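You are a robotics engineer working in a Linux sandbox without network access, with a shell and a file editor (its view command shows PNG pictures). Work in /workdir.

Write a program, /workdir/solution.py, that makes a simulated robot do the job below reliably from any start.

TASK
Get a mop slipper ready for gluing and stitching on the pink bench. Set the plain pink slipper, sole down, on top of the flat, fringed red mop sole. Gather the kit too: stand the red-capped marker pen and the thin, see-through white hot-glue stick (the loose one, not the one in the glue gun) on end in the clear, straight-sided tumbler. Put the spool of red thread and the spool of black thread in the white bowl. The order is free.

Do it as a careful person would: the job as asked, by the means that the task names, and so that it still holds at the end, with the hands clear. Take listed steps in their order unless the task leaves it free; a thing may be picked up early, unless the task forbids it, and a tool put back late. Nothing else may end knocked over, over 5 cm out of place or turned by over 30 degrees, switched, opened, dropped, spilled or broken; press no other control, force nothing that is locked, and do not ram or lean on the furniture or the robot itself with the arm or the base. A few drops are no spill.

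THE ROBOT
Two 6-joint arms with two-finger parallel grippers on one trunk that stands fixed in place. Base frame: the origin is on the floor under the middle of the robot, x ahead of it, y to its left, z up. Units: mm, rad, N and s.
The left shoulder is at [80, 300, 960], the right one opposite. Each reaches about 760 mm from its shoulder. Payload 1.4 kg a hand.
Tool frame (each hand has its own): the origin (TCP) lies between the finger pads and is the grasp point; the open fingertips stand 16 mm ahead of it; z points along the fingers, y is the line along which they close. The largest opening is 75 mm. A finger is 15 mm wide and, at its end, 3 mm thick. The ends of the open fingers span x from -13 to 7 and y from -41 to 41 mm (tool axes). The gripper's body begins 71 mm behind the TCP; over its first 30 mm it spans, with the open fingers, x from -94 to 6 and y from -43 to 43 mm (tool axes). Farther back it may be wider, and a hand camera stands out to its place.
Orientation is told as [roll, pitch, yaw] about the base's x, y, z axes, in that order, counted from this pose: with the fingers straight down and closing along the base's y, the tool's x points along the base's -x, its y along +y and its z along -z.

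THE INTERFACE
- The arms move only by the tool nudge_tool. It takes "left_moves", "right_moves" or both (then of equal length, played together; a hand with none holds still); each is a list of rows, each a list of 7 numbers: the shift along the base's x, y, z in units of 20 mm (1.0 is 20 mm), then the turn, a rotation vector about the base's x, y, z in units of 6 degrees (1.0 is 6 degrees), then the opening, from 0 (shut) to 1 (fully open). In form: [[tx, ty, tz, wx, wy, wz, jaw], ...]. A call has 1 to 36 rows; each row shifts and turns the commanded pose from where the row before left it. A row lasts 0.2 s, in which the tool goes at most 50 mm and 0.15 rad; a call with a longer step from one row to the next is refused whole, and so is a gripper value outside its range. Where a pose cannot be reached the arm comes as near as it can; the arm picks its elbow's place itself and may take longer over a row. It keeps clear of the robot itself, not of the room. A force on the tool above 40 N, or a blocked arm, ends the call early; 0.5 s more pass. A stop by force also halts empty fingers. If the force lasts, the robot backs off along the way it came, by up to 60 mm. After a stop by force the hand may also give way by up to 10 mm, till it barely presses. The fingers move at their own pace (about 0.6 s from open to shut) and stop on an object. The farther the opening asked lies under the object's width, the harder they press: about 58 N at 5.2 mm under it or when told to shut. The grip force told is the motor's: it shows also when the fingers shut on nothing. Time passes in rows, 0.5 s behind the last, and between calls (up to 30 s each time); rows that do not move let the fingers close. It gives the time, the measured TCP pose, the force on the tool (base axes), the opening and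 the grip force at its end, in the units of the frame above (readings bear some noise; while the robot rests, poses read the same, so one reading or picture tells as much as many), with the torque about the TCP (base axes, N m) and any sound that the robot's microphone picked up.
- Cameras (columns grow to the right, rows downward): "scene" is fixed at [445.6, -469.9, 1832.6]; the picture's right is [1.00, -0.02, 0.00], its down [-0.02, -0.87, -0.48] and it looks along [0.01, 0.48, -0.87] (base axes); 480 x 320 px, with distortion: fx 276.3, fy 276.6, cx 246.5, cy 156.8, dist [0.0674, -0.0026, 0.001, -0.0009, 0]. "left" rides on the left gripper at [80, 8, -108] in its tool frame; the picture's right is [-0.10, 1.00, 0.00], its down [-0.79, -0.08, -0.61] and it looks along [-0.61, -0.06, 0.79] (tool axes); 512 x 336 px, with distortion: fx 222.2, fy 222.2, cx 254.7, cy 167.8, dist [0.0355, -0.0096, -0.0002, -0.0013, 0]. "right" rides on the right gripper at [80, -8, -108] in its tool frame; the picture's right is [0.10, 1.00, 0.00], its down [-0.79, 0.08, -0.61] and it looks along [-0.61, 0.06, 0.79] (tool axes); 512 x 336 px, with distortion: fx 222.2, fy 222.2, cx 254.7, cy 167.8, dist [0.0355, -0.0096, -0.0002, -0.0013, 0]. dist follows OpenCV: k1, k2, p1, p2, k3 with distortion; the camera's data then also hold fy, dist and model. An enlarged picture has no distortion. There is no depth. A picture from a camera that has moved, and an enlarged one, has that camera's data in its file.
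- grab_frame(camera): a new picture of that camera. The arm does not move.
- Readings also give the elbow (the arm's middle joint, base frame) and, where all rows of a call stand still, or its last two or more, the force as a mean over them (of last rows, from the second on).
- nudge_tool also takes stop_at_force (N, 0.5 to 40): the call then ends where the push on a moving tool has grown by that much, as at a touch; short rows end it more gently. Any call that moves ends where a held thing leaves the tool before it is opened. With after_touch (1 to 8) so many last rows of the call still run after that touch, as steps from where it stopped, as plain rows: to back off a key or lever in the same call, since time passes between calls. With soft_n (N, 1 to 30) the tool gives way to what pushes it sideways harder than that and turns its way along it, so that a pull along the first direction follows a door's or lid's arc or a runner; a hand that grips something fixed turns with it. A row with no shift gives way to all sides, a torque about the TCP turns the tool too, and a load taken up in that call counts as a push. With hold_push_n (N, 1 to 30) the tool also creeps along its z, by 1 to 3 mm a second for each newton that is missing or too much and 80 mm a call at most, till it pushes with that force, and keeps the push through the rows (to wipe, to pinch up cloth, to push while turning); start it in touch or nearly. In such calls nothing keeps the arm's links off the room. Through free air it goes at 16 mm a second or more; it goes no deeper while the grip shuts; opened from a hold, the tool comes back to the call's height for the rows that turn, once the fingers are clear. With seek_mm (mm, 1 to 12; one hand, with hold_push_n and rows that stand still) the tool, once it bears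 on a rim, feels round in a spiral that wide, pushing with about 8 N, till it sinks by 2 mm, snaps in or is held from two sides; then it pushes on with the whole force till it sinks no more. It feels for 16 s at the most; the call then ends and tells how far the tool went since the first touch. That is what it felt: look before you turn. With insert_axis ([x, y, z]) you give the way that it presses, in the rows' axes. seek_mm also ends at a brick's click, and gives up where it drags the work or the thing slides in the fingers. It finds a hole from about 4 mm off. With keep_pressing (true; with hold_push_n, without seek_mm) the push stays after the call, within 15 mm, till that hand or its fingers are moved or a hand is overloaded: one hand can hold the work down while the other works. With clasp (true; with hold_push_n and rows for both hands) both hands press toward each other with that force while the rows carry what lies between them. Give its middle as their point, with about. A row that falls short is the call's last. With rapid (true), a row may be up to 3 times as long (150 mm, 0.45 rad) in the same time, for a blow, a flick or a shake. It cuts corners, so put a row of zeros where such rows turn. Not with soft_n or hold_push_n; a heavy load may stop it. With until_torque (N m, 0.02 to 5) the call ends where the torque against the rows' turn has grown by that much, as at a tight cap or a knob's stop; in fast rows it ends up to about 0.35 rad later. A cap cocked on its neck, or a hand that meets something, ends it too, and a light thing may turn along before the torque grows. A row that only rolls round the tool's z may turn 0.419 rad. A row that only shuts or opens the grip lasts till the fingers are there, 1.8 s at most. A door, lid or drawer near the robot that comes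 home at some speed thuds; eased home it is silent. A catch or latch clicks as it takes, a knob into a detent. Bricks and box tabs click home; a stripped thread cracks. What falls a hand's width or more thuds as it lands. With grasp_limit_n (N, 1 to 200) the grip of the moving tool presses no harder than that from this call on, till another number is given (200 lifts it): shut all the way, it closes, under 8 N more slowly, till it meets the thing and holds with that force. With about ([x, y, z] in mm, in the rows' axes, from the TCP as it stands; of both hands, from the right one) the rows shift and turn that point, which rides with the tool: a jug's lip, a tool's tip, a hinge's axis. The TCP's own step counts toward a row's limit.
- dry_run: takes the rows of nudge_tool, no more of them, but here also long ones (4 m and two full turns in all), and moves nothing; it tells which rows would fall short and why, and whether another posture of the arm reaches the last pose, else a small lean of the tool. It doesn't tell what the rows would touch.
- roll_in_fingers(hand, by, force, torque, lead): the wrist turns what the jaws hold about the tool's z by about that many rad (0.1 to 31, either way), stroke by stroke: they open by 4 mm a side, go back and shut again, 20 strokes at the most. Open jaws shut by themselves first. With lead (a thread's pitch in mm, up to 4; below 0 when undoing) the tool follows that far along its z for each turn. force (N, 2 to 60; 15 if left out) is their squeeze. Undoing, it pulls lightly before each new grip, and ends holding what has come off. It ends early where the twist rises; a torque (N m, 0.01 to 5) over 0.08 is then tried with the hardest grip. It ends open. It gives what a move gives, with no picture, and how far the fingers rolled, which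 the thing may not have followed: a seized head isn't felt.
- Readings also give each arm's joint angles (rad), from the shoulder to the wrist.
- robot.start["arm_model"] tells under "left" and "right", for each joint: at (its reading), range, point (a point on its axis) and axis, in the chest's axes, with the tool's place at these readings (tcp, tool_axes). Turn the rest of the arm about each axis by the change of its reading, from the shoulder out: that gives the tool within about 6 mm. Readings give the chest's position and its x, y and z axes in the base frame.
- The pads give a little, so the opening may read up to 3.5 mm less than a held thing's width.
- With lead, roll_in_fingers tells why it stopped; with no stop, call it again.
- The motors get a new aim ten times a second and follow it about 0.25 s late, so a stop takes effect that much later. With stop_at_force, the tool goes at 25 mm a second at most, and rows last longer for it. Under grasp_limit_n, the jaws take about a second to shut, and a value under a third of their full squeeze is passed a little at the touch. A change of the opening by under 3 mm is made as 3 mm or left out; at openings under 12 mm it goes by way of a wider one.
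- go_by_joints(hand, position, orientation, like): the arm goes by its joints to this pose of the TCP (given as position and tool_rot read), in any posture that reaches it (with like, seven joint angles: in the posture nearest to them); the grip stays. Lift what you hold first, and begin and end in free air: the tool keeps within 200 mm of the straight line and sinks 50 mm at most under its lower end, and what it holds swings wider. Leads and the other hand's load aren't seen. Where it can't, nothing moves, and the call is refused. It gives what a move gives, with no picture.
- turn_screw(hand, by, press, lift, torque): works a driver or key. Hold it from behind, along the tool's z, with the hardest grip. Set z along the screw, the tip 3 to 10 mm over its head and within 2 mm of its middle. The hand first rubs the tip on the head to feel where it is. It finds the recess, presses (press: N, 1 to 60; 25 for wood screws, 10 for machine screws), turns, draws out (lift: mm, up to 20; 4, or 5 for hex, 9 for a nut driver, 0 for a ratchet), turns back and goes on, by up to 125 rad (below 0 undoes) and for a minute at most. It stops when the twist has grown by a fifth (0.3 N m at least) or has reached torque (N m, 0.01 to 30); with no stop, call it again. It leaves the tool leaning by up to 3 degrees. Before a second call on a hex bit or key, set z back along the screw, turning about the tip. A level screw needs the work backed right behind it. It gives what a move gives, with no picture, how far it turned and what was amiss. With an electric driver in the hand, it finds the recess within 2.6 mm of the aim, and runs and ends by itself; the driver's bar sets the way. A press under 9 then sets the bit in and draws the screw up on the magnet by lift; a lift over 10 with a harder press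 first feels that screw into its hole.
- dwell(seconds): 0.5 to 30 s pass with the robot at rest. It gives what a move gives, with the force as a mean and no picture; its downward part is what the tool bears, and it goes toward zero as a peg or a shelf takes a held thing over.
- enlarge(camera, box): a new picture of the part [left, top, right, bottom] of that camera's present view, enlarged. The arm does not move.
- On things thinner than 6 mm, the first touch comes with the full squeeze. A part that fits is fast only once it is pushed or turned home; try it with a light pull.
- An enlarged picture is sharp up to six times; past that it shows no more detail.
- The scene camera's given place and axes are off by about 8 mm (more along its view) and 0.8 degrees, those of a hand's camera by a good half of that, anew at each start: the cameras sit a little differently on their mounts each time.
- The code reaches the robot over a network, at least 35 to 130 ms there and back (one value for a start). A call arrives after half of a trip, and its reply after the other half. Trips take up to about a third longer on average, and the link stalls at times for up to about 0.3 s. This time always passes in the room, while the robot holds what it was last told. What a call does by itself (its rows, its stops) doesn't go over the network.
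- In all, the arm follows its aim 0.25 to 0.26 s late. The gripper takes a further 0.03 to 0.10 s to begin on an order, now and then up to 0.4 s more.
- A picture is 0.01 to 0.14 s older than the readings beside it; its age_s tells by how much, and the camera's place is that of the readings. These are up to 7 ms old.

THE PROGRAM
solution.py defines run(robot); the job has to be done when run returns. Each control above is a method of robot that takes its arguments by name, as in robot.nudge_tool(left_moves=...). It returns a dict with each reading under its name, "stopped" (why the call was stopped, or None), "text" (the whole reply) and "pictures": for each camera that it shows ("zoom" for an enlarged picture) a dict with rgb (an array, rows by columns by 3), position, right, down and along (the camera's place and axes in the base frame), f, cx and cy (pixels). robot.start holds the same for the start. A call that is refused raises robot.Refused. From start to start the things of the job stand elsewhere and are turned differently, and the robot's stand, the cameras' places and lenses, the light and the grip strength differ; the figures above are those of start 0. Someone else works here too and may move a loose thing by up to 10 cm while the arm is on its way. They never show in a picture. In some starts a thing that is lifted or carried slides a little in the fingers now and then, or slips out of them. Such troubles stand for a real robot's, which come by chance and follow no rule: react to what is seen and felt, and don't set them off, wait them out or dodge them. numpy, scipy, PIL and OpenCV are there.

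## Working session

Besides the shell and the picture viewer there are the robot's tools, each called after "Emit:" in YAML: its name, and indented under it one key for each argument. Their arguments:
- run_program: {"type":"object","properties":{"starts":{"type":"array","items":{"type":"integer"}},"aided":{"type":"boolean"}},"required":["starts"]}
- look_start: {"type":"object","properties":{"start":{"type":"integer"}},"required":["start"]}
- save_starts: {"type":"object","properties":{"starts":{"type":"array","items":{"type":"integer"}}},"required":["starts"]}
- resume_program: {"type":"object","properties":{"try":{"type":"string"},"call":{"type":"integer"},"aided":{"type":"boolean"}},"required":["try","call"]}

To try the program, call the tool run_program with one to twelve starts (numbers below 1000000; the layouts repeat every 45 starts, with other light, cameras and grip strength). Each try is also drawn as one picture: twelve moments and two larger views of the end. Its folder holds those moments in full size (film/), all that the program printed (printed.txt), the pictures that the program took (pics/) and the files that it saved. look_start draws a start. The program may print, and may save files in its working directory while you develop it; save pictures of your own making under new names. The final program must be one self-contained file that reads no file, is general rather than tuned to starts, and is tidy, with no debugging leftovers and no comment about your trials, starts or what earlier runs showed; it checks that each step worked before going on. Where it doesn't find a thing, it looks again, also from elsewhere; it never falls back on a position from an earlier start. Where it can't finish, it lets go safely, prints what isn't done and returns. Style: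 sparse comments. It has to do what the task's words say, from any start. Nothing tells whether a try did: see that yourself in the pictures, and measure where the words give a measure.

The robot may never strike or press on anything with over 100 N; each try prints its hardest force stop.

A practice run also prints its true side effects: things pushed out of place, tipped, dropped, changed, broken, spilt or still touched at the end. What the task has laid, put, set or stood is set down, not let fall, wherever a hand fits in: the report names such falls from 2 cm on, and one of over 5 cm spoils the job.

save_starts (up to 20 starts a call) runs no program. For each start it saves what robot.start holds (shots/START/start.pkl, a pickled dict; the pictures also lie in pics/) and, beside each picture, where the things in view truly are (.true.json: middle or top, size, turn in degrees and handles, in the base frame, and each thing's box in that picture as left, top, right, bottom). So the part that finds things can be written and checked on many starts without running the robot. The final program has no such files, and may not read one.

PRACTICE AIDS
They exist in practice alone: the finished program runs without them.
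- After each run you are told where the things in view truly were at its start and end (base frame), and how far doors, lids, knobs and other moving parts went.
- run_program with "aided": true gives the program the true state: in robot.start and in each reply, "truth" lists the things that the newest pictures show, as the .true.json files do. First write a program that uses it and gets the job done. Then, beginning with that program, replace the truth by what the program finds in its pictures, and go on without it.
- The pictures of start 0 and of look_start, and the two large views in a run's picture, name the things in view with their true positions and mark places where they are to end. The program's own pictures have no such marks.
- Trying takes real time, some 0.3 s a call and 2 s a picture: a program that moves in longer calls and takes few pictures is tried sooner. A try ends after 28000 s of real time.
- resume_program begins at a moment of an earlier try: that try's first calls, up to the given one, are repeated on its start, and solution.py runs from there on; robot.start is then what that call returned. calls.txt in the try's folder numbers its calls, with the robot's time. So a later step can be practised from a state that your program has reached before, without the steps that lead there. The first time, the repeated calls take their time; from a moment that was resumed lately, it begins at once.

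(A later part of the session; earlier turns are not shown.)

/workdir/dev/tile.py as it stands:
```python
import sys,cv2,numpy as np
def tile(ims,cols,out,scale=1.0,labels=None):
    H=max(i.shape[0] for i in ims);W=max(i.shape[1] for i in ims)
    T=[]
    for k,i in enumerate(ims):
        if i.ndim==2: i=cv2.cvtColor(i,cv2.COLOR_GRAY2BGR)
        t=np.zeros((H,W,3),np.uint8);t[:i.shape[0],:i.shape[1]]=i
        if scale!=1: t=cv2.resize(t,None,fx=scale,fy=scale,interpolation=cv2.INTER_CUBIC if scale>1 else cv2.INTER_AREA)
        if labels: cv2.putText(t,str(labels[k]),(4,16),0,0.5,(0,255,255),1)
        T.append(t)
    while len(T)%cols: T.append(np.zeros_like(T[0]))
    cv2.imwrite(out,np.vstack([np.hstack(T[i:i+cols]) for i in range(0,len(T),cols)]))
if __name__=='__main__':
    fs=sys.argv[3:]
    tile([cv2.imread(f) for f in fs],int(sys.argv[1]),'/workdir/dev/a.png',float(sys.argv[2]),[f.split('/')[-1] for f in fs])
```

```bash
cd /workdir/dev && for f in mk.py ed.py tail.py replay.py rp.py s.py f.py; do echo "## $f"; cat $f; done; head -5 ../runs/040_start5044/calls.txt | cut -c1-300
```

```text
## mk.py
import glob,sys
src=''.join(open(f).read() for f in sorted(glob.glob('/workdir/src/[a-y]_*.py')))
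open('/workdir/dev/sol.py','w').write(src.rstrip()+'\n')
if len(sys.argv)>1:
    tail=''.join(open(f).read() for f in sys.argv[1:] if f!='final')
    open('/workdir/solution.py','w').write(src.rstrip()+'\n'+tail)
## ed.py
import re
A,B,C,D,J=['/workdir/src/'+f for f in('a_geom.py','b_shapes.py','c_vision.py','d_arm.py','e_job.py')]
def sub(f,a,b):
    s=open(f).read(); assert s.count(a)==1,(f,s.count(a),a); open(f,'w').write(s.replace(a,b))
def cut(f,start,end,new):
    s=open(f).read(); i=s.index(start); j=s.index(end,i+1) if end else len(s); open(f,'w').write(s[:i]+new+s[j:])
## tail.py


# ===== development logging =====
import pickle as _pk, time as _tm, traceback as _tb
np.set_printoptions(precision=1, suppress=True, linewidth=220)
_NOTES = []
_LOG = []
def _note(*a):
    _NOTES.append('%3d ' % len(_LOG) + ' '.join(str(x) for x in a))
class _Proxy:
    def __init__(s, r): s._r = r; s.start = r.start; s.Refused = r.Refused; _LOG.append(('start', None, r.start))
    def __getattr__(s, n):
        def f(**k):
            rep = getattr(s._r, n)(**k); _LOG.append((n, k, rep))
            if rep.get('stopped'): _note('STOPPED', rep['stopped'])
            return rep
        return f
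def _short(x):
    if isinstance(x, Thing): return x.name
    if isinstance(x, Arm): return x.hand
    if isinstance(x, Move): return 'Move(c%.1f p%s pitch%.0f gap%.0f)' % (x.cost, x.pose[:3, 3], np.degrees(np.arccos(-x.pose[2, 2].clip(-1, 1))), x.gap)
    if isinstance(x, np.ndarray) and x.shape == (4, 4): return str(x[:3, 3])
    if isinstance(x, (list, tuple)): return '[' + ','.join(_short(y) for y in x) + ']'
    if isinstance(x, dict): return ' '.join('%s:%s' % (_short(k)[:5], _short(v)) for k, v in x.items() if not (isinstance(v, tuple) and v[1] == 0))
    if isinstance(x, (float, np.floating)): return '%.2f' % x
    if isinstance(x, View): return x.camera
    if isinstance(x, Shape): return 'lying' if x.lying else 'rest' if x.rest else 'S'
    if callable(x): return 'f'
    return str(x)
def _wrap(cls, name, show_args=True, extra=None):
    if not hasattr(cls, name): return
    f = getattr(cls, name)
    def g(self, *a, **k):
        try: r = f(self, *a, **k)
        except Setback as e:
            if not getattr(e, 'told', 0): _note('SETBACK in', name, e); e.told = 1
            raise
        if extra != 'quiet': _note(name, _short([x for x in a if not isinstance(x, list)]) if show_args else '', '->', _short(r) if r is not None else '', extra(self, a, k, r) if extra else '')
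        return r
    setattr(cls, name, g)
_VIEWS = []
def _fz(w, a, k, r):
    v = a[0]
    _VIEWS.append((len(_LOG), v.camera, np.uint8(v.rgb), v.pose.copy(), v.f, v.centre, v.dist, v.plain, v.robot, {t.name: (SHAPES[t.name].index(t.shape), w.x[t.slot].copy()) for t in w.known()}))
    return ''
def _force(s): return next(r for n, k, r in _LOG[::-1] if 'left_position' in r)[s.hand + '_ft_force']
_wrap(Map, 'fuse', extra=_fz); _wrap(Map, 'search'); _wrap(Map, 'fuse_fingertips', extra=lambda w, a, k, r: w.x[w.SLOTS[a[0][0].camera]][12:15])
_wrap(Arm, 'go', extra=lambda s, a, k, r: 'err %s F %s gap %s n=%s' % (s.tool[:3, 3] - a[0][:3, 3], _force(s), s.gap, k.get('within')) + ' ' + _held(s))
_wrap(Arm, 'set_jaw', extra=lambda s, a, k, r: 'gap %s at %s' % (s.gap, s.tool[:3, 3]))
_wrap(Planner, 'taking'); _wrap(Planner, 'drawing', extra=lambda s, a, k, r: r and r.haul)
for _n in ('approach', 'take', 'set_down', 'deliver', 'draw', 'withdraw', 'find', 'look', 'last_look', 'let_go', 'look_around', 'still_holds'): _wrap(Job, _n)
for _n in ('in_place', 'in_bowl', 'in_tumbler'): _wrap(Map, _n)
_wrap(Planner, 'choose', False)
_HAND = []
_wrap(Map, 'in_hand', False, extra=lambda w, a, k, r: (_HAND.append((len(_LOG), a[0].name, a[1], a[2], r, a[3].pose, a[3].robot)), 'turn %s shift %s' % (np.degrees(rotvec(r[1][:3, :3] @ a[2][:3, :3].T)), r[1][:3, 3] - a[2][:3, 3]))[1])
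_wrap(Job, 'travel', extra=lambda s, a, k, r: 'err %s gap %s' % (a[0].tool[:3, 3] - a[1][:3, 3], a[0].gap) + ' ' + _held(a[0]))
_wrap(Job, 'survey', extra=lambda s, a, k, r: '\n'.join([''] + ['    %s %s %s' % (h, np.degrees(s.world.x[Map.SLOTS[h]][:9]), s.world.x[Map.SLOTS[h]][9:15]) for h in SIDE] + ['    ' + ' '.join('%s %s' % (t.name[:5], s.world.x[t.slot] * [1, 1, 57.3]) for t in s.world.known())]))
def _truth():
    T = next((r['truth'] for n, k, r in _LOG[::-1] if r.get('truth')), [])
    return T
_TN = {'slipper': 'right-foot plain slipper', 'bowl': 'white bowl', 'marker': 'marker pen', 'red spool': 'thread spool', 'black spool': 'thread spool'}
def _tell(thing, near):
    c = [t for t in _truth() if t['name'] == _TN.get(thing.name, thing.name)]
    if not c: return ''
    t = min(c, key=lambda t: norm(np.array(t['centre']) - near))
    return 'TRUE %s foot %.0f tilt %s yaw %.0f d=%s' % (t['centre'], t['foot_top_z'][0], t['tilt'], t['yaw'], np.array(t['centre']) - near)
def _held(arm):
    if not arm.held: return ''
    T = arm.tool @ arm.grip
    c = arm.held.shape.cloud
    return _tell(arm.held, apply(T, (c.max(0) + c.min(0)) / 2 * [0, 0, 1])[0])
_run = run
def run(robot):
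    t0 = _tm.process_time()
    try:
        p = _Proxy(robot); _run(p)
        if robot.start.get('truth'): p.grab_frame(camera='scene')
    except Exception:
        _note(_tb.format_exc()); raise
    finally:
        _note('cpu %.0f' % (_tm.process_time() - t0))
        open('notes.txt', 'w').write('\n'.join(_NOTES) + '\n'); _pk.dump(_LOG, open('log.pkl', 'wb')); _pk.dump(_HAND, open('hand.pkl', 'wb'))
        _pk.dump([v[:2] + (None,) + v[3:8] + (None, v[9]) for v in _VIEWS], open('views.pkl', 'wb'))
## replay.py
"""exact replay of a logged run through dev/sol.py: python3 replay.py RUN"""
import sys,resource,pickle,time,cProfile,pstats,numpy as np
import sol
class End(Exception): pass
class Fake:
    class Refused(Exception): pass
    def __init__(s,L): s.L=L;s.i=0;s.start=L[0][2]
    def __getattr__(s,n):
        def f(**k):
            s.i+=1
            if s.i>=len(s.L) or s.L[s.i][0]!=n: raise End('%d %s'%(s.i,n))
            return s.L[s.i][2]
        return f
if __name__=='__main__':
    L=pickle.load(open(f'/workdir/runs/{sys.argv[1]}/log.pkl','rb'))
    m0=resource.getrusage(0).ru_maxrss/1e3;p=cProfile.Profile();p.enable()
    try: sol.run(Fake(L))
    except End as e: print('end',e,len(L))
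    p.disable();print('rss',m0,resource.getrusage(0).ru_maxrss/1e3)
    pstats.Stats(p).sort_stats('cumtime').print_stats('sol.py',22)
## rp.py
"""replays the pictures of a run through the current map; things are seeded from the run's own map"""
from u import *
TN={'slipper':'right-foot plain slipper','bowl':'white bowl','marker':'marker pen','red spool':'thread spool','black spool':'thread spool'}
def true_of(T,name,near):
    c=[t for t in T if t['name']==TN.get(name,name)]
    return min(c,key=lambda t:norm(np.array(t['centre'][:2])-near[:2])) if c else None
class R:
    def __init__(s,L): s.start=L[0][2]
def replay(run,upto=28,cb=None):
    L=load(run); V=pickle.load(open(f'/workdir/runs/{run}/views.pkl','rb'))
    job=Job(R(L)); W=job.world; pend={'left':[],'right':[],'scene':[]}
    for n,(k,x) in V[0][9].items(): W.put(W.things[n],SHAPES[n][k],x,8)
    for i,(n,k,r) in enumerate(L[1:upto],1):
        if n=='nudge_tool':
            a=job.arms['left' if 'left_moves' in k else 'right']
            a.reading=ik(a.hand,read_pose(r,a.hand))[0]; a.q=np.clip(a.q,a.reading-a.PLAY,a.reading+a.PLAY); a.gap=r[a.hand+'_finger_gap']
        elif r.get('pictures'):
            v=job.view(k['camera'],r); c=k['camera']
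            if n=='grab_frame' and c=='scene': continue
            if i<28:
                pend[c].append(v)
                if c=='scene': W.fuse(v)
                elif len(pend[c])==3:
                    W.fuse_fingertips(pend[c],75.1)
                    for w in pend[c]: W.fuse(w)
            elif cb: cb(job,i,v,r)
    return job,L
if __name__=='__main__':
    E=[]
    for run in sys.argv[1:]:
        job,L=replay(run); W=job.world; T=L[0][2]['truth']
        e={t.name:W.x[t.slot][:2]-true_of(T,t.name,W.x[t.slot])['centre'][:2] for t in W.known()}
        np.set_printoptions(precision=1)
        print(run[4:],' '.join('%s%s'%(n[:2],v) for n,v in e.items()).replace('  ',' '),'|',*[np.degrees(W.x[W.SLOTS[h]][:6]) for h in SIDE])
        E.append(np.r_[[np.degrees(W.x[W.SLOTS[h]][:6]) for h in SIDE]])
    np.set_printoptions(precision=2); E=np.vstack(E); print(E.mean(0),E.std(0))
## s.py
"""verdict per run: python3 dev/s.py PREFIX"""
import sys,glob,pickle,re,numpy as np
def verdict(d):
    L=pickle.load(open(d+'/log.pkl','rb')); N=open(d+'/notes.txt').read()
    out=[];bad=[]
    T=L[-1][2].get('truth') or []
    g=lambda n:[t for t in T if t['name']==n]
    xy=lambda a,b:np.hypot(*(np.array(a['centre'])-b['centre'])[:2])
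    if T:
        try:
            s,m=g('right-foot plain slipper')[0],g('mop sole')[0]
            dy=(s['yaw']-m['yaw']+180)%360-180
            out.append('sl %2.0f/%4.0f/%d'%(xy(s,m),dy,s['tilt']))
            if xy(s,m)>25 or min(abs(dy),180-abs(dy))>15 or s['tilt']>8 or not 812<s['foot_top_z'][0]<820: bad.append('slipper')
        except IndexError: bad.append('slipper?')
        b=g('white bowl')
        for s in g('thread spool'):
            out.append('sp %2.0f/%2d'%(xy(s,b[0]),s['tilt']))
            if xy(s,b[0])>60 or s['foot_top_z'][0]>850: bad.append('spool')
        if len(g('thread spool'))<2: bad.append('spool?')
        t=g('tumbler')
        for n in('marker pen','glue stick'):
            if (not g(n) or not t): (out if n=='glue stick' and 'glue' not in open(d+'/printed.txt').read() else bad).append(n[:2]+'?');continue
            s=g(n)[0]; out.append('%s %2.0f/%d/%.0f'%(n[:2],xy(s,t[0]),s['tilt'],s['foot_top_z'][0]-800))
            if xy(s,t[0])>30 or s['tilt']<45 or s['foot_top_z'][0]>830 or t[0]['tilt']>5: bad.append(n)
    sb=re.findall(r'SETBACK in \w+ (.*)',N)
    pr=open(d+'/printed.txt').read().strip().replace('\n','; ')
    return '%-14s %s | %s | t%.0f %s %s %s %s'%(d.split('/')[-1],'OK ' if T and not bad else 'BAD '+','.join(bad) if T else '?',' '.join(out),L[-1][2].get('t',0) or next(r['t'] for n,k,r in L[::-1] if 't' in r),re.findall(r'cpu \d+',N)[-1],'CRASH' if 'Traceback' in N else '',[x[:40] for x in sb] or '',pr[:90])
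if __name__=='__main__':
    for p in sys.argv[1:]:
        for d in sorted(glob.glob('/workdir/runs/%s_*'%p),key=lambda d:int(d.split('start')[-1])):
            try: print(verdict(d))
            except FileNotFoundError: print(d,'no log')
## f.py
"""tile of the program's last close-ups (mop, bowl, tumbler) for each try of a run"""
import sys,glob,cv2,numpy as np
rows=[]
D=sorted(glob.glob('/workdir/runs/%s_*'%sys.argv[1]),key=lambda d:int(d.split('start')[-1]))
for d in D:
    Z=sorted(glob.glob(d+'/pics/*_zoom.png'),key=lambda f:int(f.split('/')[-1].split('_')[0]))[-5:]
    ims=[cv2.imread(Z[k]) for k in (0,2,4)]
    ims=[cv2.resize(ims[0][:,80:400],(190,190),interpolation=cv2.INTER_AREA),cv2.resize(ims[1][70:250,150:330],(190,190)),cv2.resize(ims[2][80:270,145:335],(190,190))]
    im=np.hstack(ims);cv2.putText(im,d.split('start')[-1],(3,16),0,.6,(255,255,0),2);rows.append(im)
rows+=[rows[0]*0]*(len(rows)%2)
cv2.imwrite('a.png',np.vstack([np.hstack(rows[i:i+2]) for i in range(0,len(rows),2)]))
1 2.0 s nudge_tool
2 4.2 s nudge_tool
3 6.2 s nudge_tool
4 8.4 s nudge_tool
5 8.5 s grab_frame
```

```bash
cd /workdir && cut -c1-140 runs/040_start5044/calls.txt | awk 'NR>170' | awk '{print substr($0,1,90)}' | head -120; ls runs/040_start5083/pics | tail -24
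```

```text
171 428.7 s nudge_tool
172 429.8 s nudge_tool
173 432.0 s nudge_tool
174 438.6 s nudge_tool
175 438.7 s enlarge
176 438.8 s enlarge
177 452.5 s nudge_tool
178 460.4 s nudge_tool
179 460.5 s enlarge
180 460.6 s grab_frame
181 470.5 s nudge_tool
182 472.1 s nudge_tool
183 473.3 s nudge_tool
184 473.4 s enlarge
185 473.4 s grab_frame
186 481.6 s nudge_tool
187 483.6 s nudge_tool
188 484.8 s nudge_tool
189 486.9 s nudge_tool
190 493.6 s nudge_tool
191 493.6 s enlarge
192 493.8 s enlarge
193 508.6 s nudge_tool
194 516.5 s nudge_tool
195 516.6 s enlarge
196 516.7 s grab_frame
197 527.0 s nudge_tool
198 528.0 s nudge_tool
199 528.9 s nudge_tool
200 530.1 s nudge_tool
201 531.7 s nudge_tool
202 532.7 s nudge_tool
203 533.6 s nudge_tool
204 534.6 s nudge_tool
205 534.7 s enlarge
206 534.8 s grab_frame
207 543.6 s nudge_tool
208 545.6 s nudge_tool
209 546.7 s nudge_tool
210 548.9 s nudge_tool
211 555.5 s nudge_tool
212 555.6 s enlarge
213 555.7 s enlarge
214 570.6 s nudge_tool
215 578.4 s nudge_tool
216 578.5 s enlarge
217 578.6 s grab_frame
218 587.4 s nudge_tool
219 589.0 s nudge_tool
220 589.9 s nudge_tool
221 590.9 s nudge_tool
222 591.0 s enlarge
223 591.1 s grab_frame
224 599.8 s nudge_tool
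225 601.7 s nudge_tool
226 602.9 s nudge_tool
227 605.1 s nudge_tool
228 611.7 s nudge_tool
229 611.8 s enlarge
230 611.9 s enlarge
231 625.0 s nudge_tool
232 632.8 s nudge_tool
233 632.9 s enlarge
234 633.0 s grab_frame
235 639.9 s nudge_tool
236 641.5 s nudge_tool
237 641.5 s enlarge
238 641.6 s grab_frame
239 649.7 s nudge_tool
240 651.7 s nudge_tool
241 652.8 s nudge_tool
242 655.0 s nudge_tool
243 661.6 s nudge_tool
244 661.7 s enlarge
245 661.8 s enlarge
246 680.0 s nudge_tool
247 687.9 s nudge_tool
248 688.0 s enlarge
249 688.1 s grab_frame
250 698.0 s nudge_tool
251 699.6 s nudge_tool
252 699.6 s enlarge
253 699.7 s grab_frame
254 707.6 s nudge_tool
255 709.6 s nudge_tool
256 710.8 s nudge_tool
257 718.0 s nudge_tool
258 718.1 s enlarge
259 718.2 s enlarge
260 731.1 s nudge_tool
261 739.0 s nudge_tool
262 739.1 s enlarge
263 739.2 s grab_frame
264 747.7 s nudge_tool
265 748.7 s nudge_tool
266 749.7 s nudge_tool
267 750.6 s nudge_tool
268 752.3 s nudge_tool
269 753.3 s nudge_tool
270 754.3 s nudge_tool
271 755.5 s nudge_tool
272 755.5 s enlarge
273 755.6 s grab_frame
274 763.6 s nudge_tool
275 765.6 s nudge_tool
276 766.8 s nudge_tool
277 774.0 s nudge_tool
278 774.1 s enlarge
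279 774.1 s enlarge
280 790.2 s nudge_tool
281 798.1 s nudge_tool
282 798.1 s enlarge
283 798.2 s grab_frame
284 808.3 s nudge_tool
285 810.0 s nudge_tool
286 810.9 s nudge_tool
287 811.9 s nudge_tool
288 812.9 s nudge_tool
289 813.0 s enlarge
290 813.1 s grab_frame
238_right.json
238_right.png
240_right.json
240_right.png
242_right.json
242_right.png
245_zoom.json
245_zoom.png
246_zoom.json
246_zoom.png
247_zoom.json
247_zoom.png
248_zoom.json
248_zoom.png
249_zoom.json
249_zoom.png
250_zoom.json
250_zoom.png
251_zoom.json
251_zoom.png
252_zoom.json
252_zoom.png
253_zoom.json
253_zoom.png
```

```bash
cd /workdir/dev && python3 f.py 040 && python3 mk.py tail.py && wc -l ../solution.py
```

```text
1755 ../solution.py
```

View /workdir/dev/a.png

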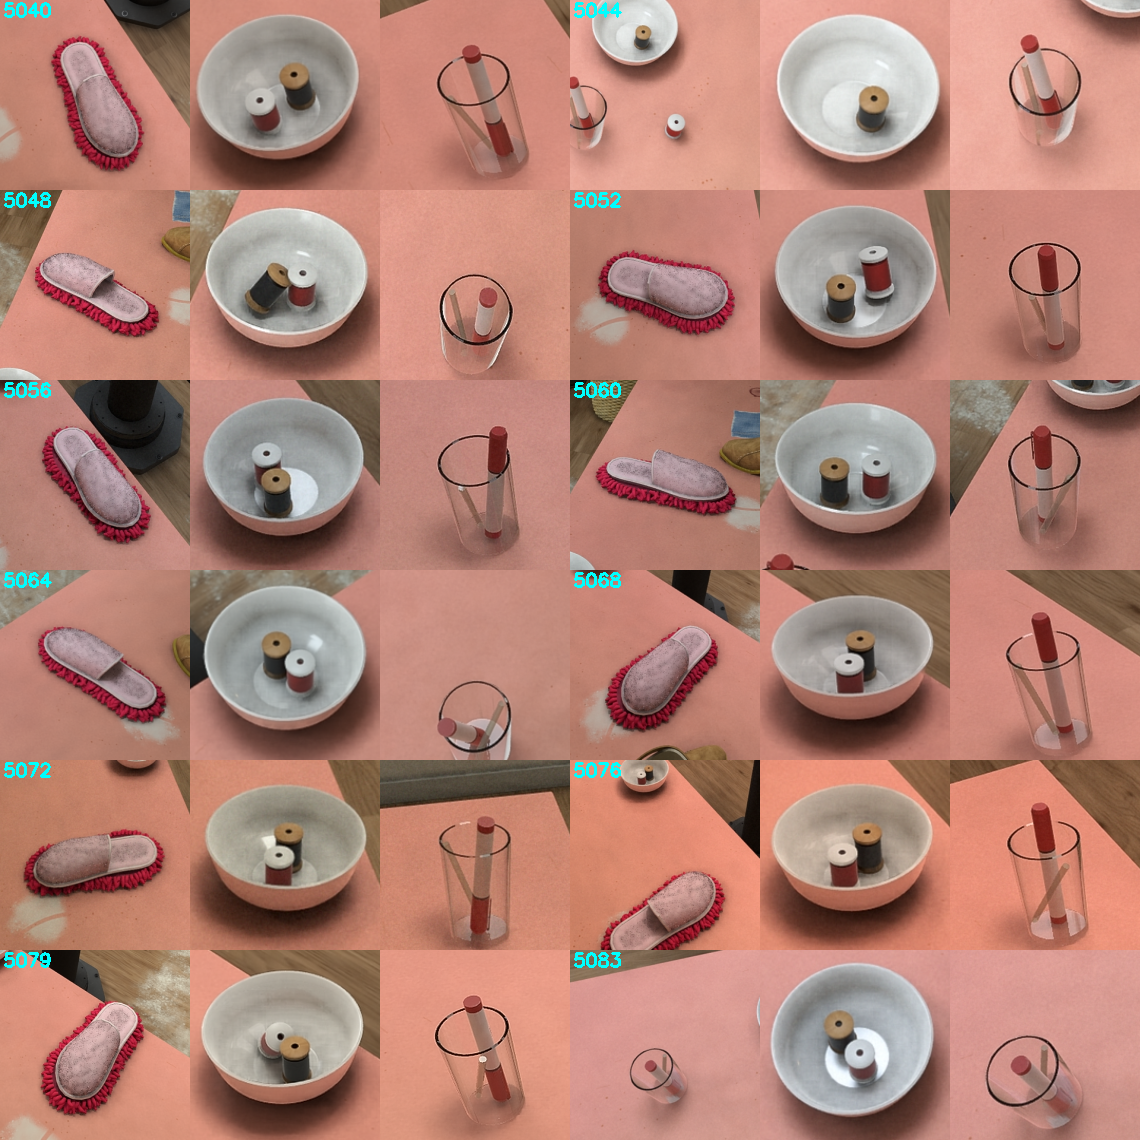

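Emit:
run_program:
  starts: [5044,5083,5040]
  aided: true

```text
start 5044: the program ran to its end; ended at 410 s after 185 calls; force stops 0; side effects: none; picture: runs/041_start5044/film.png
truly, at the start (base frame, mm): thread spool middle [767.0, -121.0, 821.0], turned 149.0 degrees; white bowl middle [630.0, 0.0, 831.0], turned 166.0 degrees; thread spool middle [560.0, -135.0, 821.0], turned -133.0 degrees; glue stick middle [504.0, -206.0, 803.0], turned 180.0 degrees; tumbler middle [638.0, -196.0, 855.0], turned 169.0 degrees; marker pen middle [645.0, -320.0, 809.0], turned 0.0 degrees; right-foot plain slipper middle [600.0, 161.0, 834.0], turned 0.0 degrees; mop sole middle [637.0, 417.0, 808.0], turned -170.0 degrees; mending drawer middle [670.0, -283.0, 673.0], slid to 0.0 (shut 0.0, open 340.0); craft drawer middle [670.0, 250.0, 673.0], slid to 0.0 (shut 0.0, open 340.0)
truly, at the end (base frame, mm): thread spool middle [616.0, -18.0, 831.0], turned 165.0 degrees; white bowl middle [630.0, 0.0, 831.0], turned 166.0 degrees; thread spool middle [651.0, -4.0, 828.0], turned -124.0 degrees; glue stick middle [623.0, -199.0, 856.0], turned 147.0 degrees; tumbler middle [638.0, -196.0, 855.0], turned 169.0 degrees; marker pen middle [629.0, -185.0, 876.0], turned -26.0 degrees; right-foot plain slipper middle [630.0, 414.0, 850.0], turned 9.0 degrees; mop sole middle [637.0, 417.0, 808.0], turned -170.0 degrees
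truly, parts that move: mending drawer slides from 0 (shut) to 340 (open) mm: 0 at the start, 0 to 0 on the way, 0 at the end; craft drawer slides from 0 (shut) to 340 (open) mm: 0 at the start, 0 to 0 on the way, 0 at the end; glue gun trigger slides from 0 (shut) to 14 (open) mm: -0 at the start, -0 to -0 on the way, -0 at the end; loaded glue stick slides from 0 (shut) to 80 (open) mm: 0 at the start, 0 to 0 on the way, 0 at the end; glue gun switch slides from 0 (shut) to 12 (open) mm: 0 at the start, 0 to 0 on the way, 0 at the end

start 5083: the program ran to its end; ended at 407 s after 221 calls; force stops 0; side effects: none; picture: runs/041_start5083/film.png
truly, at the start (base frame, mm): thread spool middle [717.0, -204.0, 821.0], turned -179.0 degrees; white bowl middle [645.0, -62.0, 831.0], turned 28.0 degrees; thread spool middle [466.0, -289.0, 821.0], turned -92.0 degrees; glue stick middle [490.0, -210.0, 803.0], turned 90.0 degrees; tumbler middle [715.0, -318.0, 855.0], turned -133.0 degrees; marker pen middle [527.0, -324.0, 809.0], turned 97.0 degrees; right-foot plain slipper middle [591.0, 108.0, 834.0], turned 179.0 degrees; mop sole middle [565.0, 409.0, 808.0], turned 106.0 degrees; mending drawer middle [670.0, -333.0, 673.0], slid to 0.0 (shut 0.0, open 340.0); craft drawer middle [670.0, 200.0, 673.0], slid to 0.0 (shut 0.0, open 340.0)
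truly, at the end (base frame, mm): thread spool middle [660.0, -57.0, 828.0], turned -166.0 degrees; white bowl middle [645.0, -62.0, 831.0], turned 28.0 degrees; thread spool middle [626.0, -71.0, 828.0], turned -72.0 degrees; glue stick middle [704.0, -313.0, 856.0], turned 128.0 degrees; tumbler middle [715.0, -318.0, 855.0], turned -133.0 degrees; marker pen middle [724.0, -313.0, 877.0], turned 7.0 degrees; right-foot plain slipper middle [564.0, 403.0, 850.0], turned 106.0 degrees; mop sole middle [565.0, 409.0, 808.0], turned 106.0 degrees
truly, parts that move: mending drawer slides from 0 (shut) to 340 (open) mm: 0 at the start, 0 to 0 on the way, 0 at the end; craft drawer slides from 0 (shut) to 340 (open) mm: 0 at the start, 0 to 0 on the way, 0 at the end; glue gun trigger slides from 0 (shut) to 14 (open) mm: -0 at the start, -0 to -0 on the way, -0 at the end
Not done: the red spool is not in its place (bowl).

start 5040: the program ran to its end; ended at 356 s after 194 calls; force stops 0; side effects: none; picture: runs/041_start5040/film.png
truly, at the start (base frame, mm): thread spool middle [632.0, -146.0, 821.0], turned -132.0 degrees; white bowl middle [646.0, 20.0, 831.0], turned -93.0 degrees; thread spool middle [533.0, -158.0, 821.0], turned 48.0 degrees; glue stick middle [495.0, -76.0, 803.0], turned 118.0 degrees; tumbler middle [589.0, -334.0, 855.0], turned -174.0 degrees; marker pen middle [501.0, -317.0, 809.0], turned -83.0 degrees; right-foot plain slipper middle [562.0, 221.0, 834.0], turned -9.0 degrees; mop sole middle [599.0, 494.0, 808.0], turned 83.0 degrees; craft drawer middle [670.0, 300.0, 673.0], slid to 0.0 (shut 0.0, open 340.0); mending drawer middle [670.0, -233.0, 673.0], slid to 0.0 (shut 0.0, open 340.0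)
truly, at the end (base frame, mm): thread spool middle [662.0, 31.0, 828.0], turned -122.0 degrees; white bowl middle [646.0, 20.0, 831.0], turned -93.0 degrees; thread spool middle [630.0, 13.0, 828.0], turned 57.0 degrees; tumbler middle [589.0, -334.0, 855.0], turned -174.0 degrees; marker pen middle [591.0, -321.0, 877.0], turned 15.0 degrees; right-foot plain slipper middle [598.0, 494.0, 850.0], turned 87.0 degrees; mop sole middle [599.0, 496.0, 808.0], turned 83.0 degrees
truly, parts that move: craft drawer slides from 0 (shut) to 340 (open) mm: 0 at the start, 0 to 0 on the way, 0 at the end; mending drawer slides from 0 (shut) to 340 (open) mm: 0 at the start, 0 to 0 on the way, 0 at the end; glue gun trigger slides from 0 (shut) to 14 (open) mm: -0 at the start, -0 to -0 on the way, -0 at the end; glue gun switch slides from 0 (shut) to 12 (open) mm: 0 at the start, 0 to 0 on the way, 0 at the end; loaded glue stick slides from 0 (shut) to 80 (open) mm: 0 at the start, 0 to 0 on the way, 0 at the end
```

```bash
cd /workdir && grep -n -v "fuse \|search " runs/041_start5044/notes.txt | grep -n "red\|choose" | cut -c1-200 | head -60; echo; grep "in_bowl\|in_place" runs/041_start5083/notes.txt | cut -c1-160
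```

```text
20:47:    mop s [ 635.6  413.7 -170.2] bowl [629.    0.9   0. ] slipp [598.8 161.    0.1] marke [ 645.  -316.7    0.1] red s [ 766.1 -119.1    0. ] black [ 560.  -133.2    0. ] tumbl [ 638.1 -194.1   
22:49: 33 choose  -> [left,slipper,direct] 
54:92: 62 taking [right,red spool,False] -> Move(c25.9 p[ 758.2 -119.6  840.5] pitch60 gap48) 
55:93: 62 taking [left,red spool,False] ->  
57:95: 62 choose  -> [right,black spool,direct] 
91:140: 93 taking [right,red spool,False] -> Move(c24.7 p[ 758.6 -119.6  840.5] pitch60 gap48) 
92:141: 93 taking [left,red spool,False] ->  
94:143: 93 choose  -> [right,glue stick,direct] 
129:186:123 taking [right,red spool,False] -> Move(c22.2 p[ 758.7 -119.   840.5] pitch60 gap48) 
130:187:123 taking [left,red spool,False] ->  
131:188:123 taking [right,red spool,True] -> Move(c23.0 p[ 758.7 -119.   840.5] pitch60 gap48) 
132:189:123 taking [left,red spool,True] ->  
133:190:123 drawing [right,red spool] -> Move(c29.4 p[ 753.4 -121.4  847.3] pitch63 gap0) [-48.2  13.4   0. ]
134:191:123 drawing [left,red spool] ->  None
135:192:123 choose  -> [right,red spool,direct] 
136:193:123 taking [right,red spool,False] -> Move(c22.2 p[ 758.7 -119.   840.5] pitch60 gap48) 
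139:199:127 look [right,red spool] ->  
140:200:127 taking [right,red spool,False] -> Move(c25.6 p[ 758.5 -119.2  840.5] pitch60 gap48) 
142:202:128 approach [right,red spool,f,70] -> Move(c25.6 p[ 758.5 -119.2  840.5] pitch60 gap48) 
144:207:133 look [right,red spool] ->  
145:208:133 last_look [right,red spool,Move(c25.6 p[ 758.5 -119.2  840.5] pitch60 gap48)] -> [ 758.6 -119.4  840.5] 
150:213:141 take [right,red spool,False] ->  
163:230:152 set_down [right,red spool,False] ->  
164:231:152 deliver [right,red spool,False] ->  
167:235:154 in_bowl [red spool,scene] -> [1,[615.4 -21.9 808. ]] 
168:236:154 in_place [red spool,scene] -> True 
170:238:154 choose  -> [right,marker,direct] 
205:283:180 choose  ->  
207:287:182 in_bowl [red spool,scene] -> [1,[615.3 -22.  808. ]] 
208:288:182 in_place [red spool,scene] -> True 

 66 in_place [slipper,scene] -> True 
 94 in_bowl [red spool,scene] -> [0.00,[643.5 -60.4 808. ]] 
 94 in_place [red spool,scene] -> False 
104 in_bowl [red spool,right] -> [0.00,[643.3 -60.7 808. ]] 
104 in_place [red spool,right] -> False 
106 in_bowl [red spool,right] -> [1,[655.  -56.4 808. ]] 
106 in_place [red spool,right] -> True 
136 in_bowl [black spool,scene] -> [1,[634.4 -71.1 808. ]] 
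136 in_place [black spool,scene] -> True 
165 in_place [glue stick,scene] -> True 
192 in_place [marker,scene] -> True 
193 in_place [slipper,scene] -> True 
194 in_bowl [red spool,scene] -> [0.00,[642.8 -61.  808. ]] 
194 in_place [red spool,scene] -> False 
195 in_bowl [black spool,scene] -> [1,[633.8 -71.4 808. ]] 
195 in_place [black spool,scene] -> True 
196 in_place [glue stick,scene] -> True 
197 in_place [marker,scene] -> True 
207 in_bowl [red spool,right] -> [0.00,[642.7 -61.2 808. ]] 
207 in_place [red spool,right] -> False 
209 in_bowl [red spool,right] -> [0.17,[668.1 -56.8 808. ]] 
209 in_place [red spool,right] -> False 
211 in_bowl [red spool,right] -> [1,[665.  -52.5 808. ]] 
211 in_place [red spool,right] -> True 
213 in_place [slipper,scene] -> True 
214 in_bowl [red spool,scene] -> [0.00,[642.7 -61.2 808. ]] 
214 in_place [red spool,scene] -> False 
215 in_bowl [black spool,scene] -> [1,[633.7 -71.6 808. ]] 
215 in_place [black spool,scene] -> True 
216 in_place [glue stick,scene] -> True 
217 in_place [marker,scene] -> True 
218 in_place [slipper,scene] -> True 
219 in_bowl [black spool,scene] -> [1,[633.7 -71.6 808. ]] 
219 in_place [black spool,scene] -> True 
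220 in_place [glue stick,scene] -> True 
221 in_place [marker,scene] -> True 
```

```bash
cd /workdir && ls runs/040_start5044/pics/*.png | xargs -n1 basename | tr '\n' ' '; echo; sed -n 120,171p runs/040_start5044/calls.txt | tr '\n' ';'; cat runs/040_start5044/pics/$(ls runs/040_start5044/pics | grep right.json | tail -1)
```

```text
000_left.png 000_right.png 000_scene.png 006_scene.png 007_zoom.png 008_zoom.png 009_zoom.png 010_zoom.png 011_zoom.png 012_zoom.png 013_zoom.png 014_zoom.png 017_left.png 019_left.png 022_left.png 024_left.png 028_right.png 031_right.png 033_right.png 036_right.png 039_scene.png 041_zoom.png 042_left.png 045_zoom.png 046_left.png 049_zoom.png 050_left.png 061_zoom.png 062_left.png 066_zoom.png 067_zoom.png 068_zoom.png 069_zoom.png 070_zoom.png 071_zoom.png 072_zoom.png 073_zoom.png 076_zoom.png 077_left.png 081_zoom.png 082_left.png 088_zoom.png 092_zoom.png 093_right.png 097_zoom.png 098_right.png 106_zoom.png 107_right.png 111_zoom.png 112_right.png 117_zoom.png 121_zoom.png 122_right.png 125_zoom.png 126_right.png 136_zoom.png 139_zoom.png 146_zoom.png 150_zoom.png 151_right.png 154_zoom.png 155_right.png 166_zoom.png 171_zoom.png 178_zoom.png 182_zoom.png 183_right.png 193_zoom.png 194_right.png 201_zoom.png 202_zoom.png 205_zoom.png 206_right.png 211_zoom.png 212_right.png 218_zoom.png 219_zoom.png 223_zoom.png 224_right.png 233_zoom.png 234_right.png 241_zoom.png 242_zoom.png 246_zoom.png 247_right.png 252_zoom.png 253_right.png 260_zoom.png 261_zoom.png 264_zoom.png 265_right.png 268_zoom.png 269_right.png 276_zoom.png 277_zoom.png 281_zoom.png 282_right.png 285_zoom.png 286_right.png 291_zoom.png 292_zoom.png 296_zoom.png 297_right.png 306_zoom.png 307_right.png 313_zoom.png 314_zoom.png 317_zoom.png 318_right.png 324_zoom.png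 325_right.png 332_zoom.png 333_zoom.png 336_zoom.png 337_right.png 342_zoom.png 343_right.png 349_zoom.png 350_zoom.png 353_zoom.png 354_right.png 361_zoom.png 362_right.png 367_zoom.png 368_zoom.png 372_zoom.png 373_right.png 377_zoom.png 378_right.png 383_zoom.png 384_zoom.png 388_zoom.png 389_right.png 394_zoom.png 395_right.png 401_zoom.png 402_zoom.png 406_zoom.png 407_right.png 411_zoom.png 412_right.png 417_zoom.png 418_zoom.png 422_zoom.png 423_right.png 427_zoom.png 428_right.png 433_zoom.png 434_zoom.png 435_zoom.png 436_zoom.png 437_zoom.png 438_zoom.png 
120 292.1 s enlarge;121 294.3 s nudge_tool;122 295.5 s nudge_tool;123 298.1 s nudge_tool;124 302.5 s nudge_tool;125 306.7 s nudge_tool;126 306.8 s enlarge;127 317.6 s nudge_tool;128 322.8 s nudge_tool;129 322.9 s enlarge;130 323.1 s grab_frame;131 325.7 s nudge_tool;132 327.7 s nudge_tool;133 327.9 s enlarge;134 328.0 s grab_frame;135 330.1 s nudge_tool;136 331.1 s nudge_tool;137 332.7 s nudge_tool;138 333.8 s nudge_tool;139 335.9 s nudge_tool;140 336.9 s nudge_tool;141 339.1 s nudge_tool;142 345.0 s nudge_tool;143 350.6 s nudge_tool;144 350.6 s enlarge;145 352.8 s nudge_tool;146 353.9 s nudge_tool;147 357.3 s nudge_tool;148 358.3 s nudge_tool;149 358.4 s enlarge;150 360.4 s nudge_tool;151 361.6 s nudge_tool;152 364.2 s nudge_tool;153 368.8 s nudge_tool;154 373.1 s nudge_tool;155 373.2 s enlarge;156 390.9 s nudge_tool;157 398.5 s nudge_tool;158 398.6 s enlarge;159 398.7 s grab_frame;160 409.3 s nudge_tool;161 410.4 s nudge_tool;162 411.4 s nudge_tool;163 412.4 s nudge_tool;164 414.2 s nudge_tool;165 415.2 s nudge_tool;166 416.2 s nudge_tool;167 417.3 s nudge_tool;168 417.4 s enlarge;169 417.5 s grab_frame;170 426.7 s nudge_tool;171 428.7 s nudge_tool;{"position": [633.2, -127.5, 854.6], "right": [0.0072, 0.9996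, -0.0267], "down": [-0.2443, 0.0277, 0.9693], "along": [0.9697, -0.0004, 0.2444], "f": 222.2, "cx": 254.7, "cy": 167.8, "fy": 222.2, "dist": [0.0355, -0.0096, -0.0002, -0.0013, 0], "model": "radial", "age_s": 0.026}
```

```bash
cd /workdir/runs/040_start5044/pics && python3 -c "
import cv2,numpy as np
F=['182_zoom','183_right','193_zoom','194_right','211_zoom','212_right','233_zoom','234_right']
I=[cv2.resize(cv2.imread(f+'.png'),(512,336)) for f in F]
for i,f in zip(I,F): cv2.putText(i,f,(3,16),0,.6,(255,255,0),2)
cv2.imwrite('/workdir/dev/a.png',np.vstack([np.hstack(I[k:k+2]) for k in range(0,8,2)]))"
```

```text
(no output)
```

View /workdir/dev/a.png

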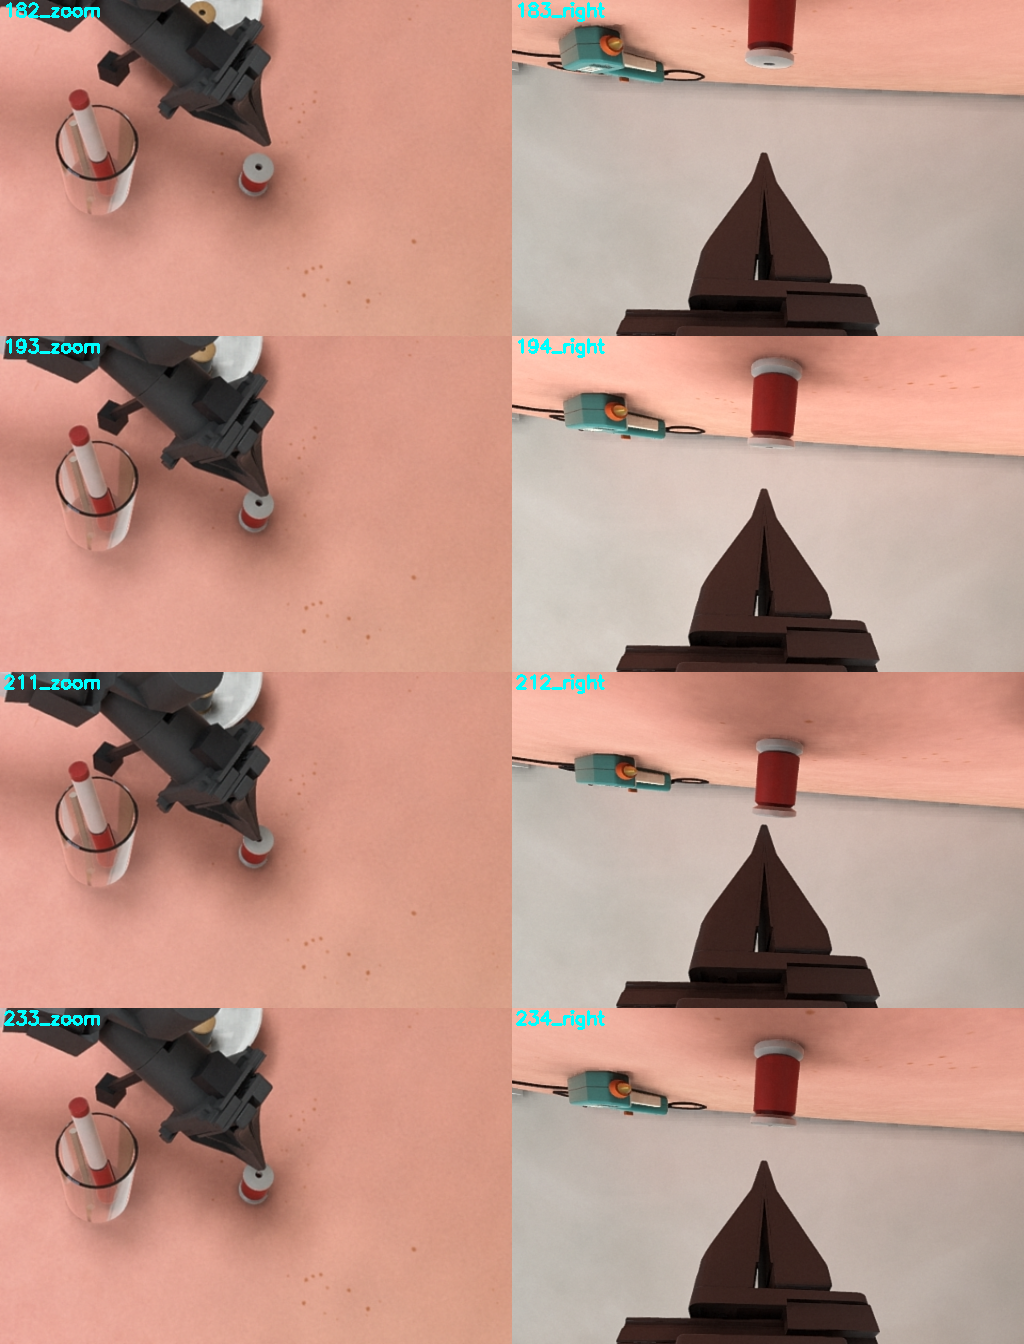

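```bash
cd /workdir/dev && cat only.py; cat u.py; ls ../runs | sed 's/_start/ /' | awk '{a[$1]=a[$1]" "$2} END{for(k in a) print k,a[k]}' | sort | tail -22; diff ../runs/029_start*39/solution.py ../solution.py 2>/dev/null | tail -5; grep -l "hold_push" ../runs/*/solution.py *.py | head
```

```text
_init = Job.__init__
def _only(self, robot):
    _init(self, robot); self.items = [self.world.things[n] for n in ('red spool', 'black spool')]
Job.__init__ = _only
import sys,pickle,time,os
sys.path.insert(0,'/workdir/dev')
from sol import *
from tile import tile
np.set_printoptions(precision=2,suppress=True,linewidth=200)
def load(r): return pickle.load(open(f'/workdir/runs/{r}/log.pkl','rb'))
def pic(rep): return list(rep['pictures'].values())[0]
NAMES={'white bowl':'bowl','right-foot plain slipper':'slipper','marker pen':'marker','mop sole':'mop sole','tumbler':'tumbler','glue stick':'glue stick'}
def truths(T):
    o={}
    for t in T:
        n=NAMES.get(t['name'])
        if t['name']=='thread spool': n='spool1' if 'spool0' in o else 'spool0'
        if n: o[n]=np.r_[t['centre'][:2],rad(t['yaw'])]
    return o
def show(view,items,k=2):
    im=cv2.resize(np.uint8(view.rgb[:,:,::-1]),None,fx=k,fy=k,interpolation=cv2.INTER_CUBIC)
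    for shape,T,cover in items:
        pts,uv,n,w,_=view.outline(shape,T,view.robot if cover is None else cover)
        if len(uv)<1: continue
        r=view.response(uv,n,w,1.5*shape.rough*view.scale(T[:3,3]))
        for u,a in zip(uv,r): cv2.circle(im,tuple(np.int32(((u+.5)*k-.5)*8)),9,(0,255,0) if a>.4 else (255,0,0),-1,cv2.LINE_AA,3)
    return im
def benchcol(view):
    G=grid(np.arange(520,850,15),np.arange(-450,500,15),(BENCH,)).T
    uv=view.project(G);uv=uv[view.inside(uv)];uv=uv[view.sample(view.robot,uv)==0]
    return np.float32(np.median(view.sample(view.rgb,uv),0))
def P(p): return pose((p[0],p[1],BENCH),turn(Z,p[2]))
019  13 16 17 18 20 22 25 29 32 34
020  0 1 10 11 35 36 37 38 40 5 6 8
022  18 39 4 40 41 42 43 44 61 9
023  102 104 105 109 111 113 114 90 92 93 94 97
024  151 153 160 161 162 163 164 165 166 167 168 169
025  139 144 151 174 176 196 198 219 221 241
026  2026 2028 2030 2032 2034 2036 2038 2040 2042 2044 2046 241
027  3038 3040 3042 3044 3046 3048 3050 3052 3054 3056 3058 3060
028  243 264 288 3054 309 333 354 378 399 444
029  243 286 288 3054 331 333 354 378 489 534 579 624
030  4050 4051 4052 4053 4054 4055 4056 4057 4058 4059 4060 4061
031  4062 4063 4064 4065 4066 4067 4068 4069 4070 4071 4072
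032  4070
033  4070 4073 4074 4075 4076 4077 4078 4079 4080 4081 4082 4083
034  2034 4070 4077 4081 4084 4085 4086 4087 4088 4090
035  4091 4092 4093 4094 4096 4099 4102 4105 4108 4110 4114 4115
036  167 4114 4140 4141 4142 4143 4144 4145 4146 4147 4148 4149
037  4150 4151 4152 4153 4154 4155 4156 4157 4158 4159 4160 4161
038  4162 4163 4164 4165 4166 4167 4168 4169 4170 4171 4172 4173
039  4174 4175 4176 4177 4178 4179 4180 4181 4182 4183 4184 4224
040  5040 5044 5048 5052 5056 5060 5064 5068 5072 5076 5079 5083
041  5040 5044 5083
```

```bash
cd /workdir && for d in runs/029_* runs/03[5-9]_*; do n=$(grep -c "choose .*draw" $d/notes.txt); [ "$n" != 0 ] && echo $d $(( ${d##*start} % 45 )) draws $n $(cat $d/printed.txt); done; d=$(ls -d runs/029_* | head -1); sed -n '/^_run = run/,$p' $d/solution.py | tail -22
```

```text
runs/029_start243 18 draws 2
runs/029_start286 16 draws 1
runs/029_start288 18 draws 3
runs/029_start3054 39 draws 2
runs/029_start331 16 draws 1
runs/029_start333 18 draws 1 Not done: the red spool is not in its place (bowl).
runs/029_start354 39 draws 6 Not done: the red spool is not in its place (bowl).
runs/029_start378 18 draws 1 Not done: the red spool is not in its place (bowl).
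runs/029_start489 39 draws 2
runs/029_start534 39 draws 1
runs/029_start579 39 draws 7
runs/029_start624 39 draws 3
runs/037_start4156 16 draws 1
runs/037_start4158 18 draws 3
runs/039_start4179 39 draws 2
runs/039_start4224 39 draws 2
_run = run
def run(robot):
    t0 = _tm.process_time()
    try:
        p = _Proxy(robot); _run(p)
        if robot.start.get('truth'): p.grab_frame(camera='scene')
    except Exception:
        _note(_tb.format_exc()); raise
    finally:
        _note('cpu %.0f' % (_tm.process_time() - t0))
        open('notes.txt', 'w').write('\n'.join(_NOTES) + '\n'); _pk.dump(_LOG, open('log.pkl', 'wb')); _pk.dump(_HAND, open('hand.pkl', 'wb'))
        _pk.dump([v[:2] + (None,) + v[3:8] + (None, v[9]) for v in _VIEWS], open('views.pkl', 'wb'))

_init = Job.__init__
def _only(self, robot):
    _init(self, robot); self.items = [self.world.things[n] for n in ('red spool', 'black spool')]
Job.__init__ = _only
```

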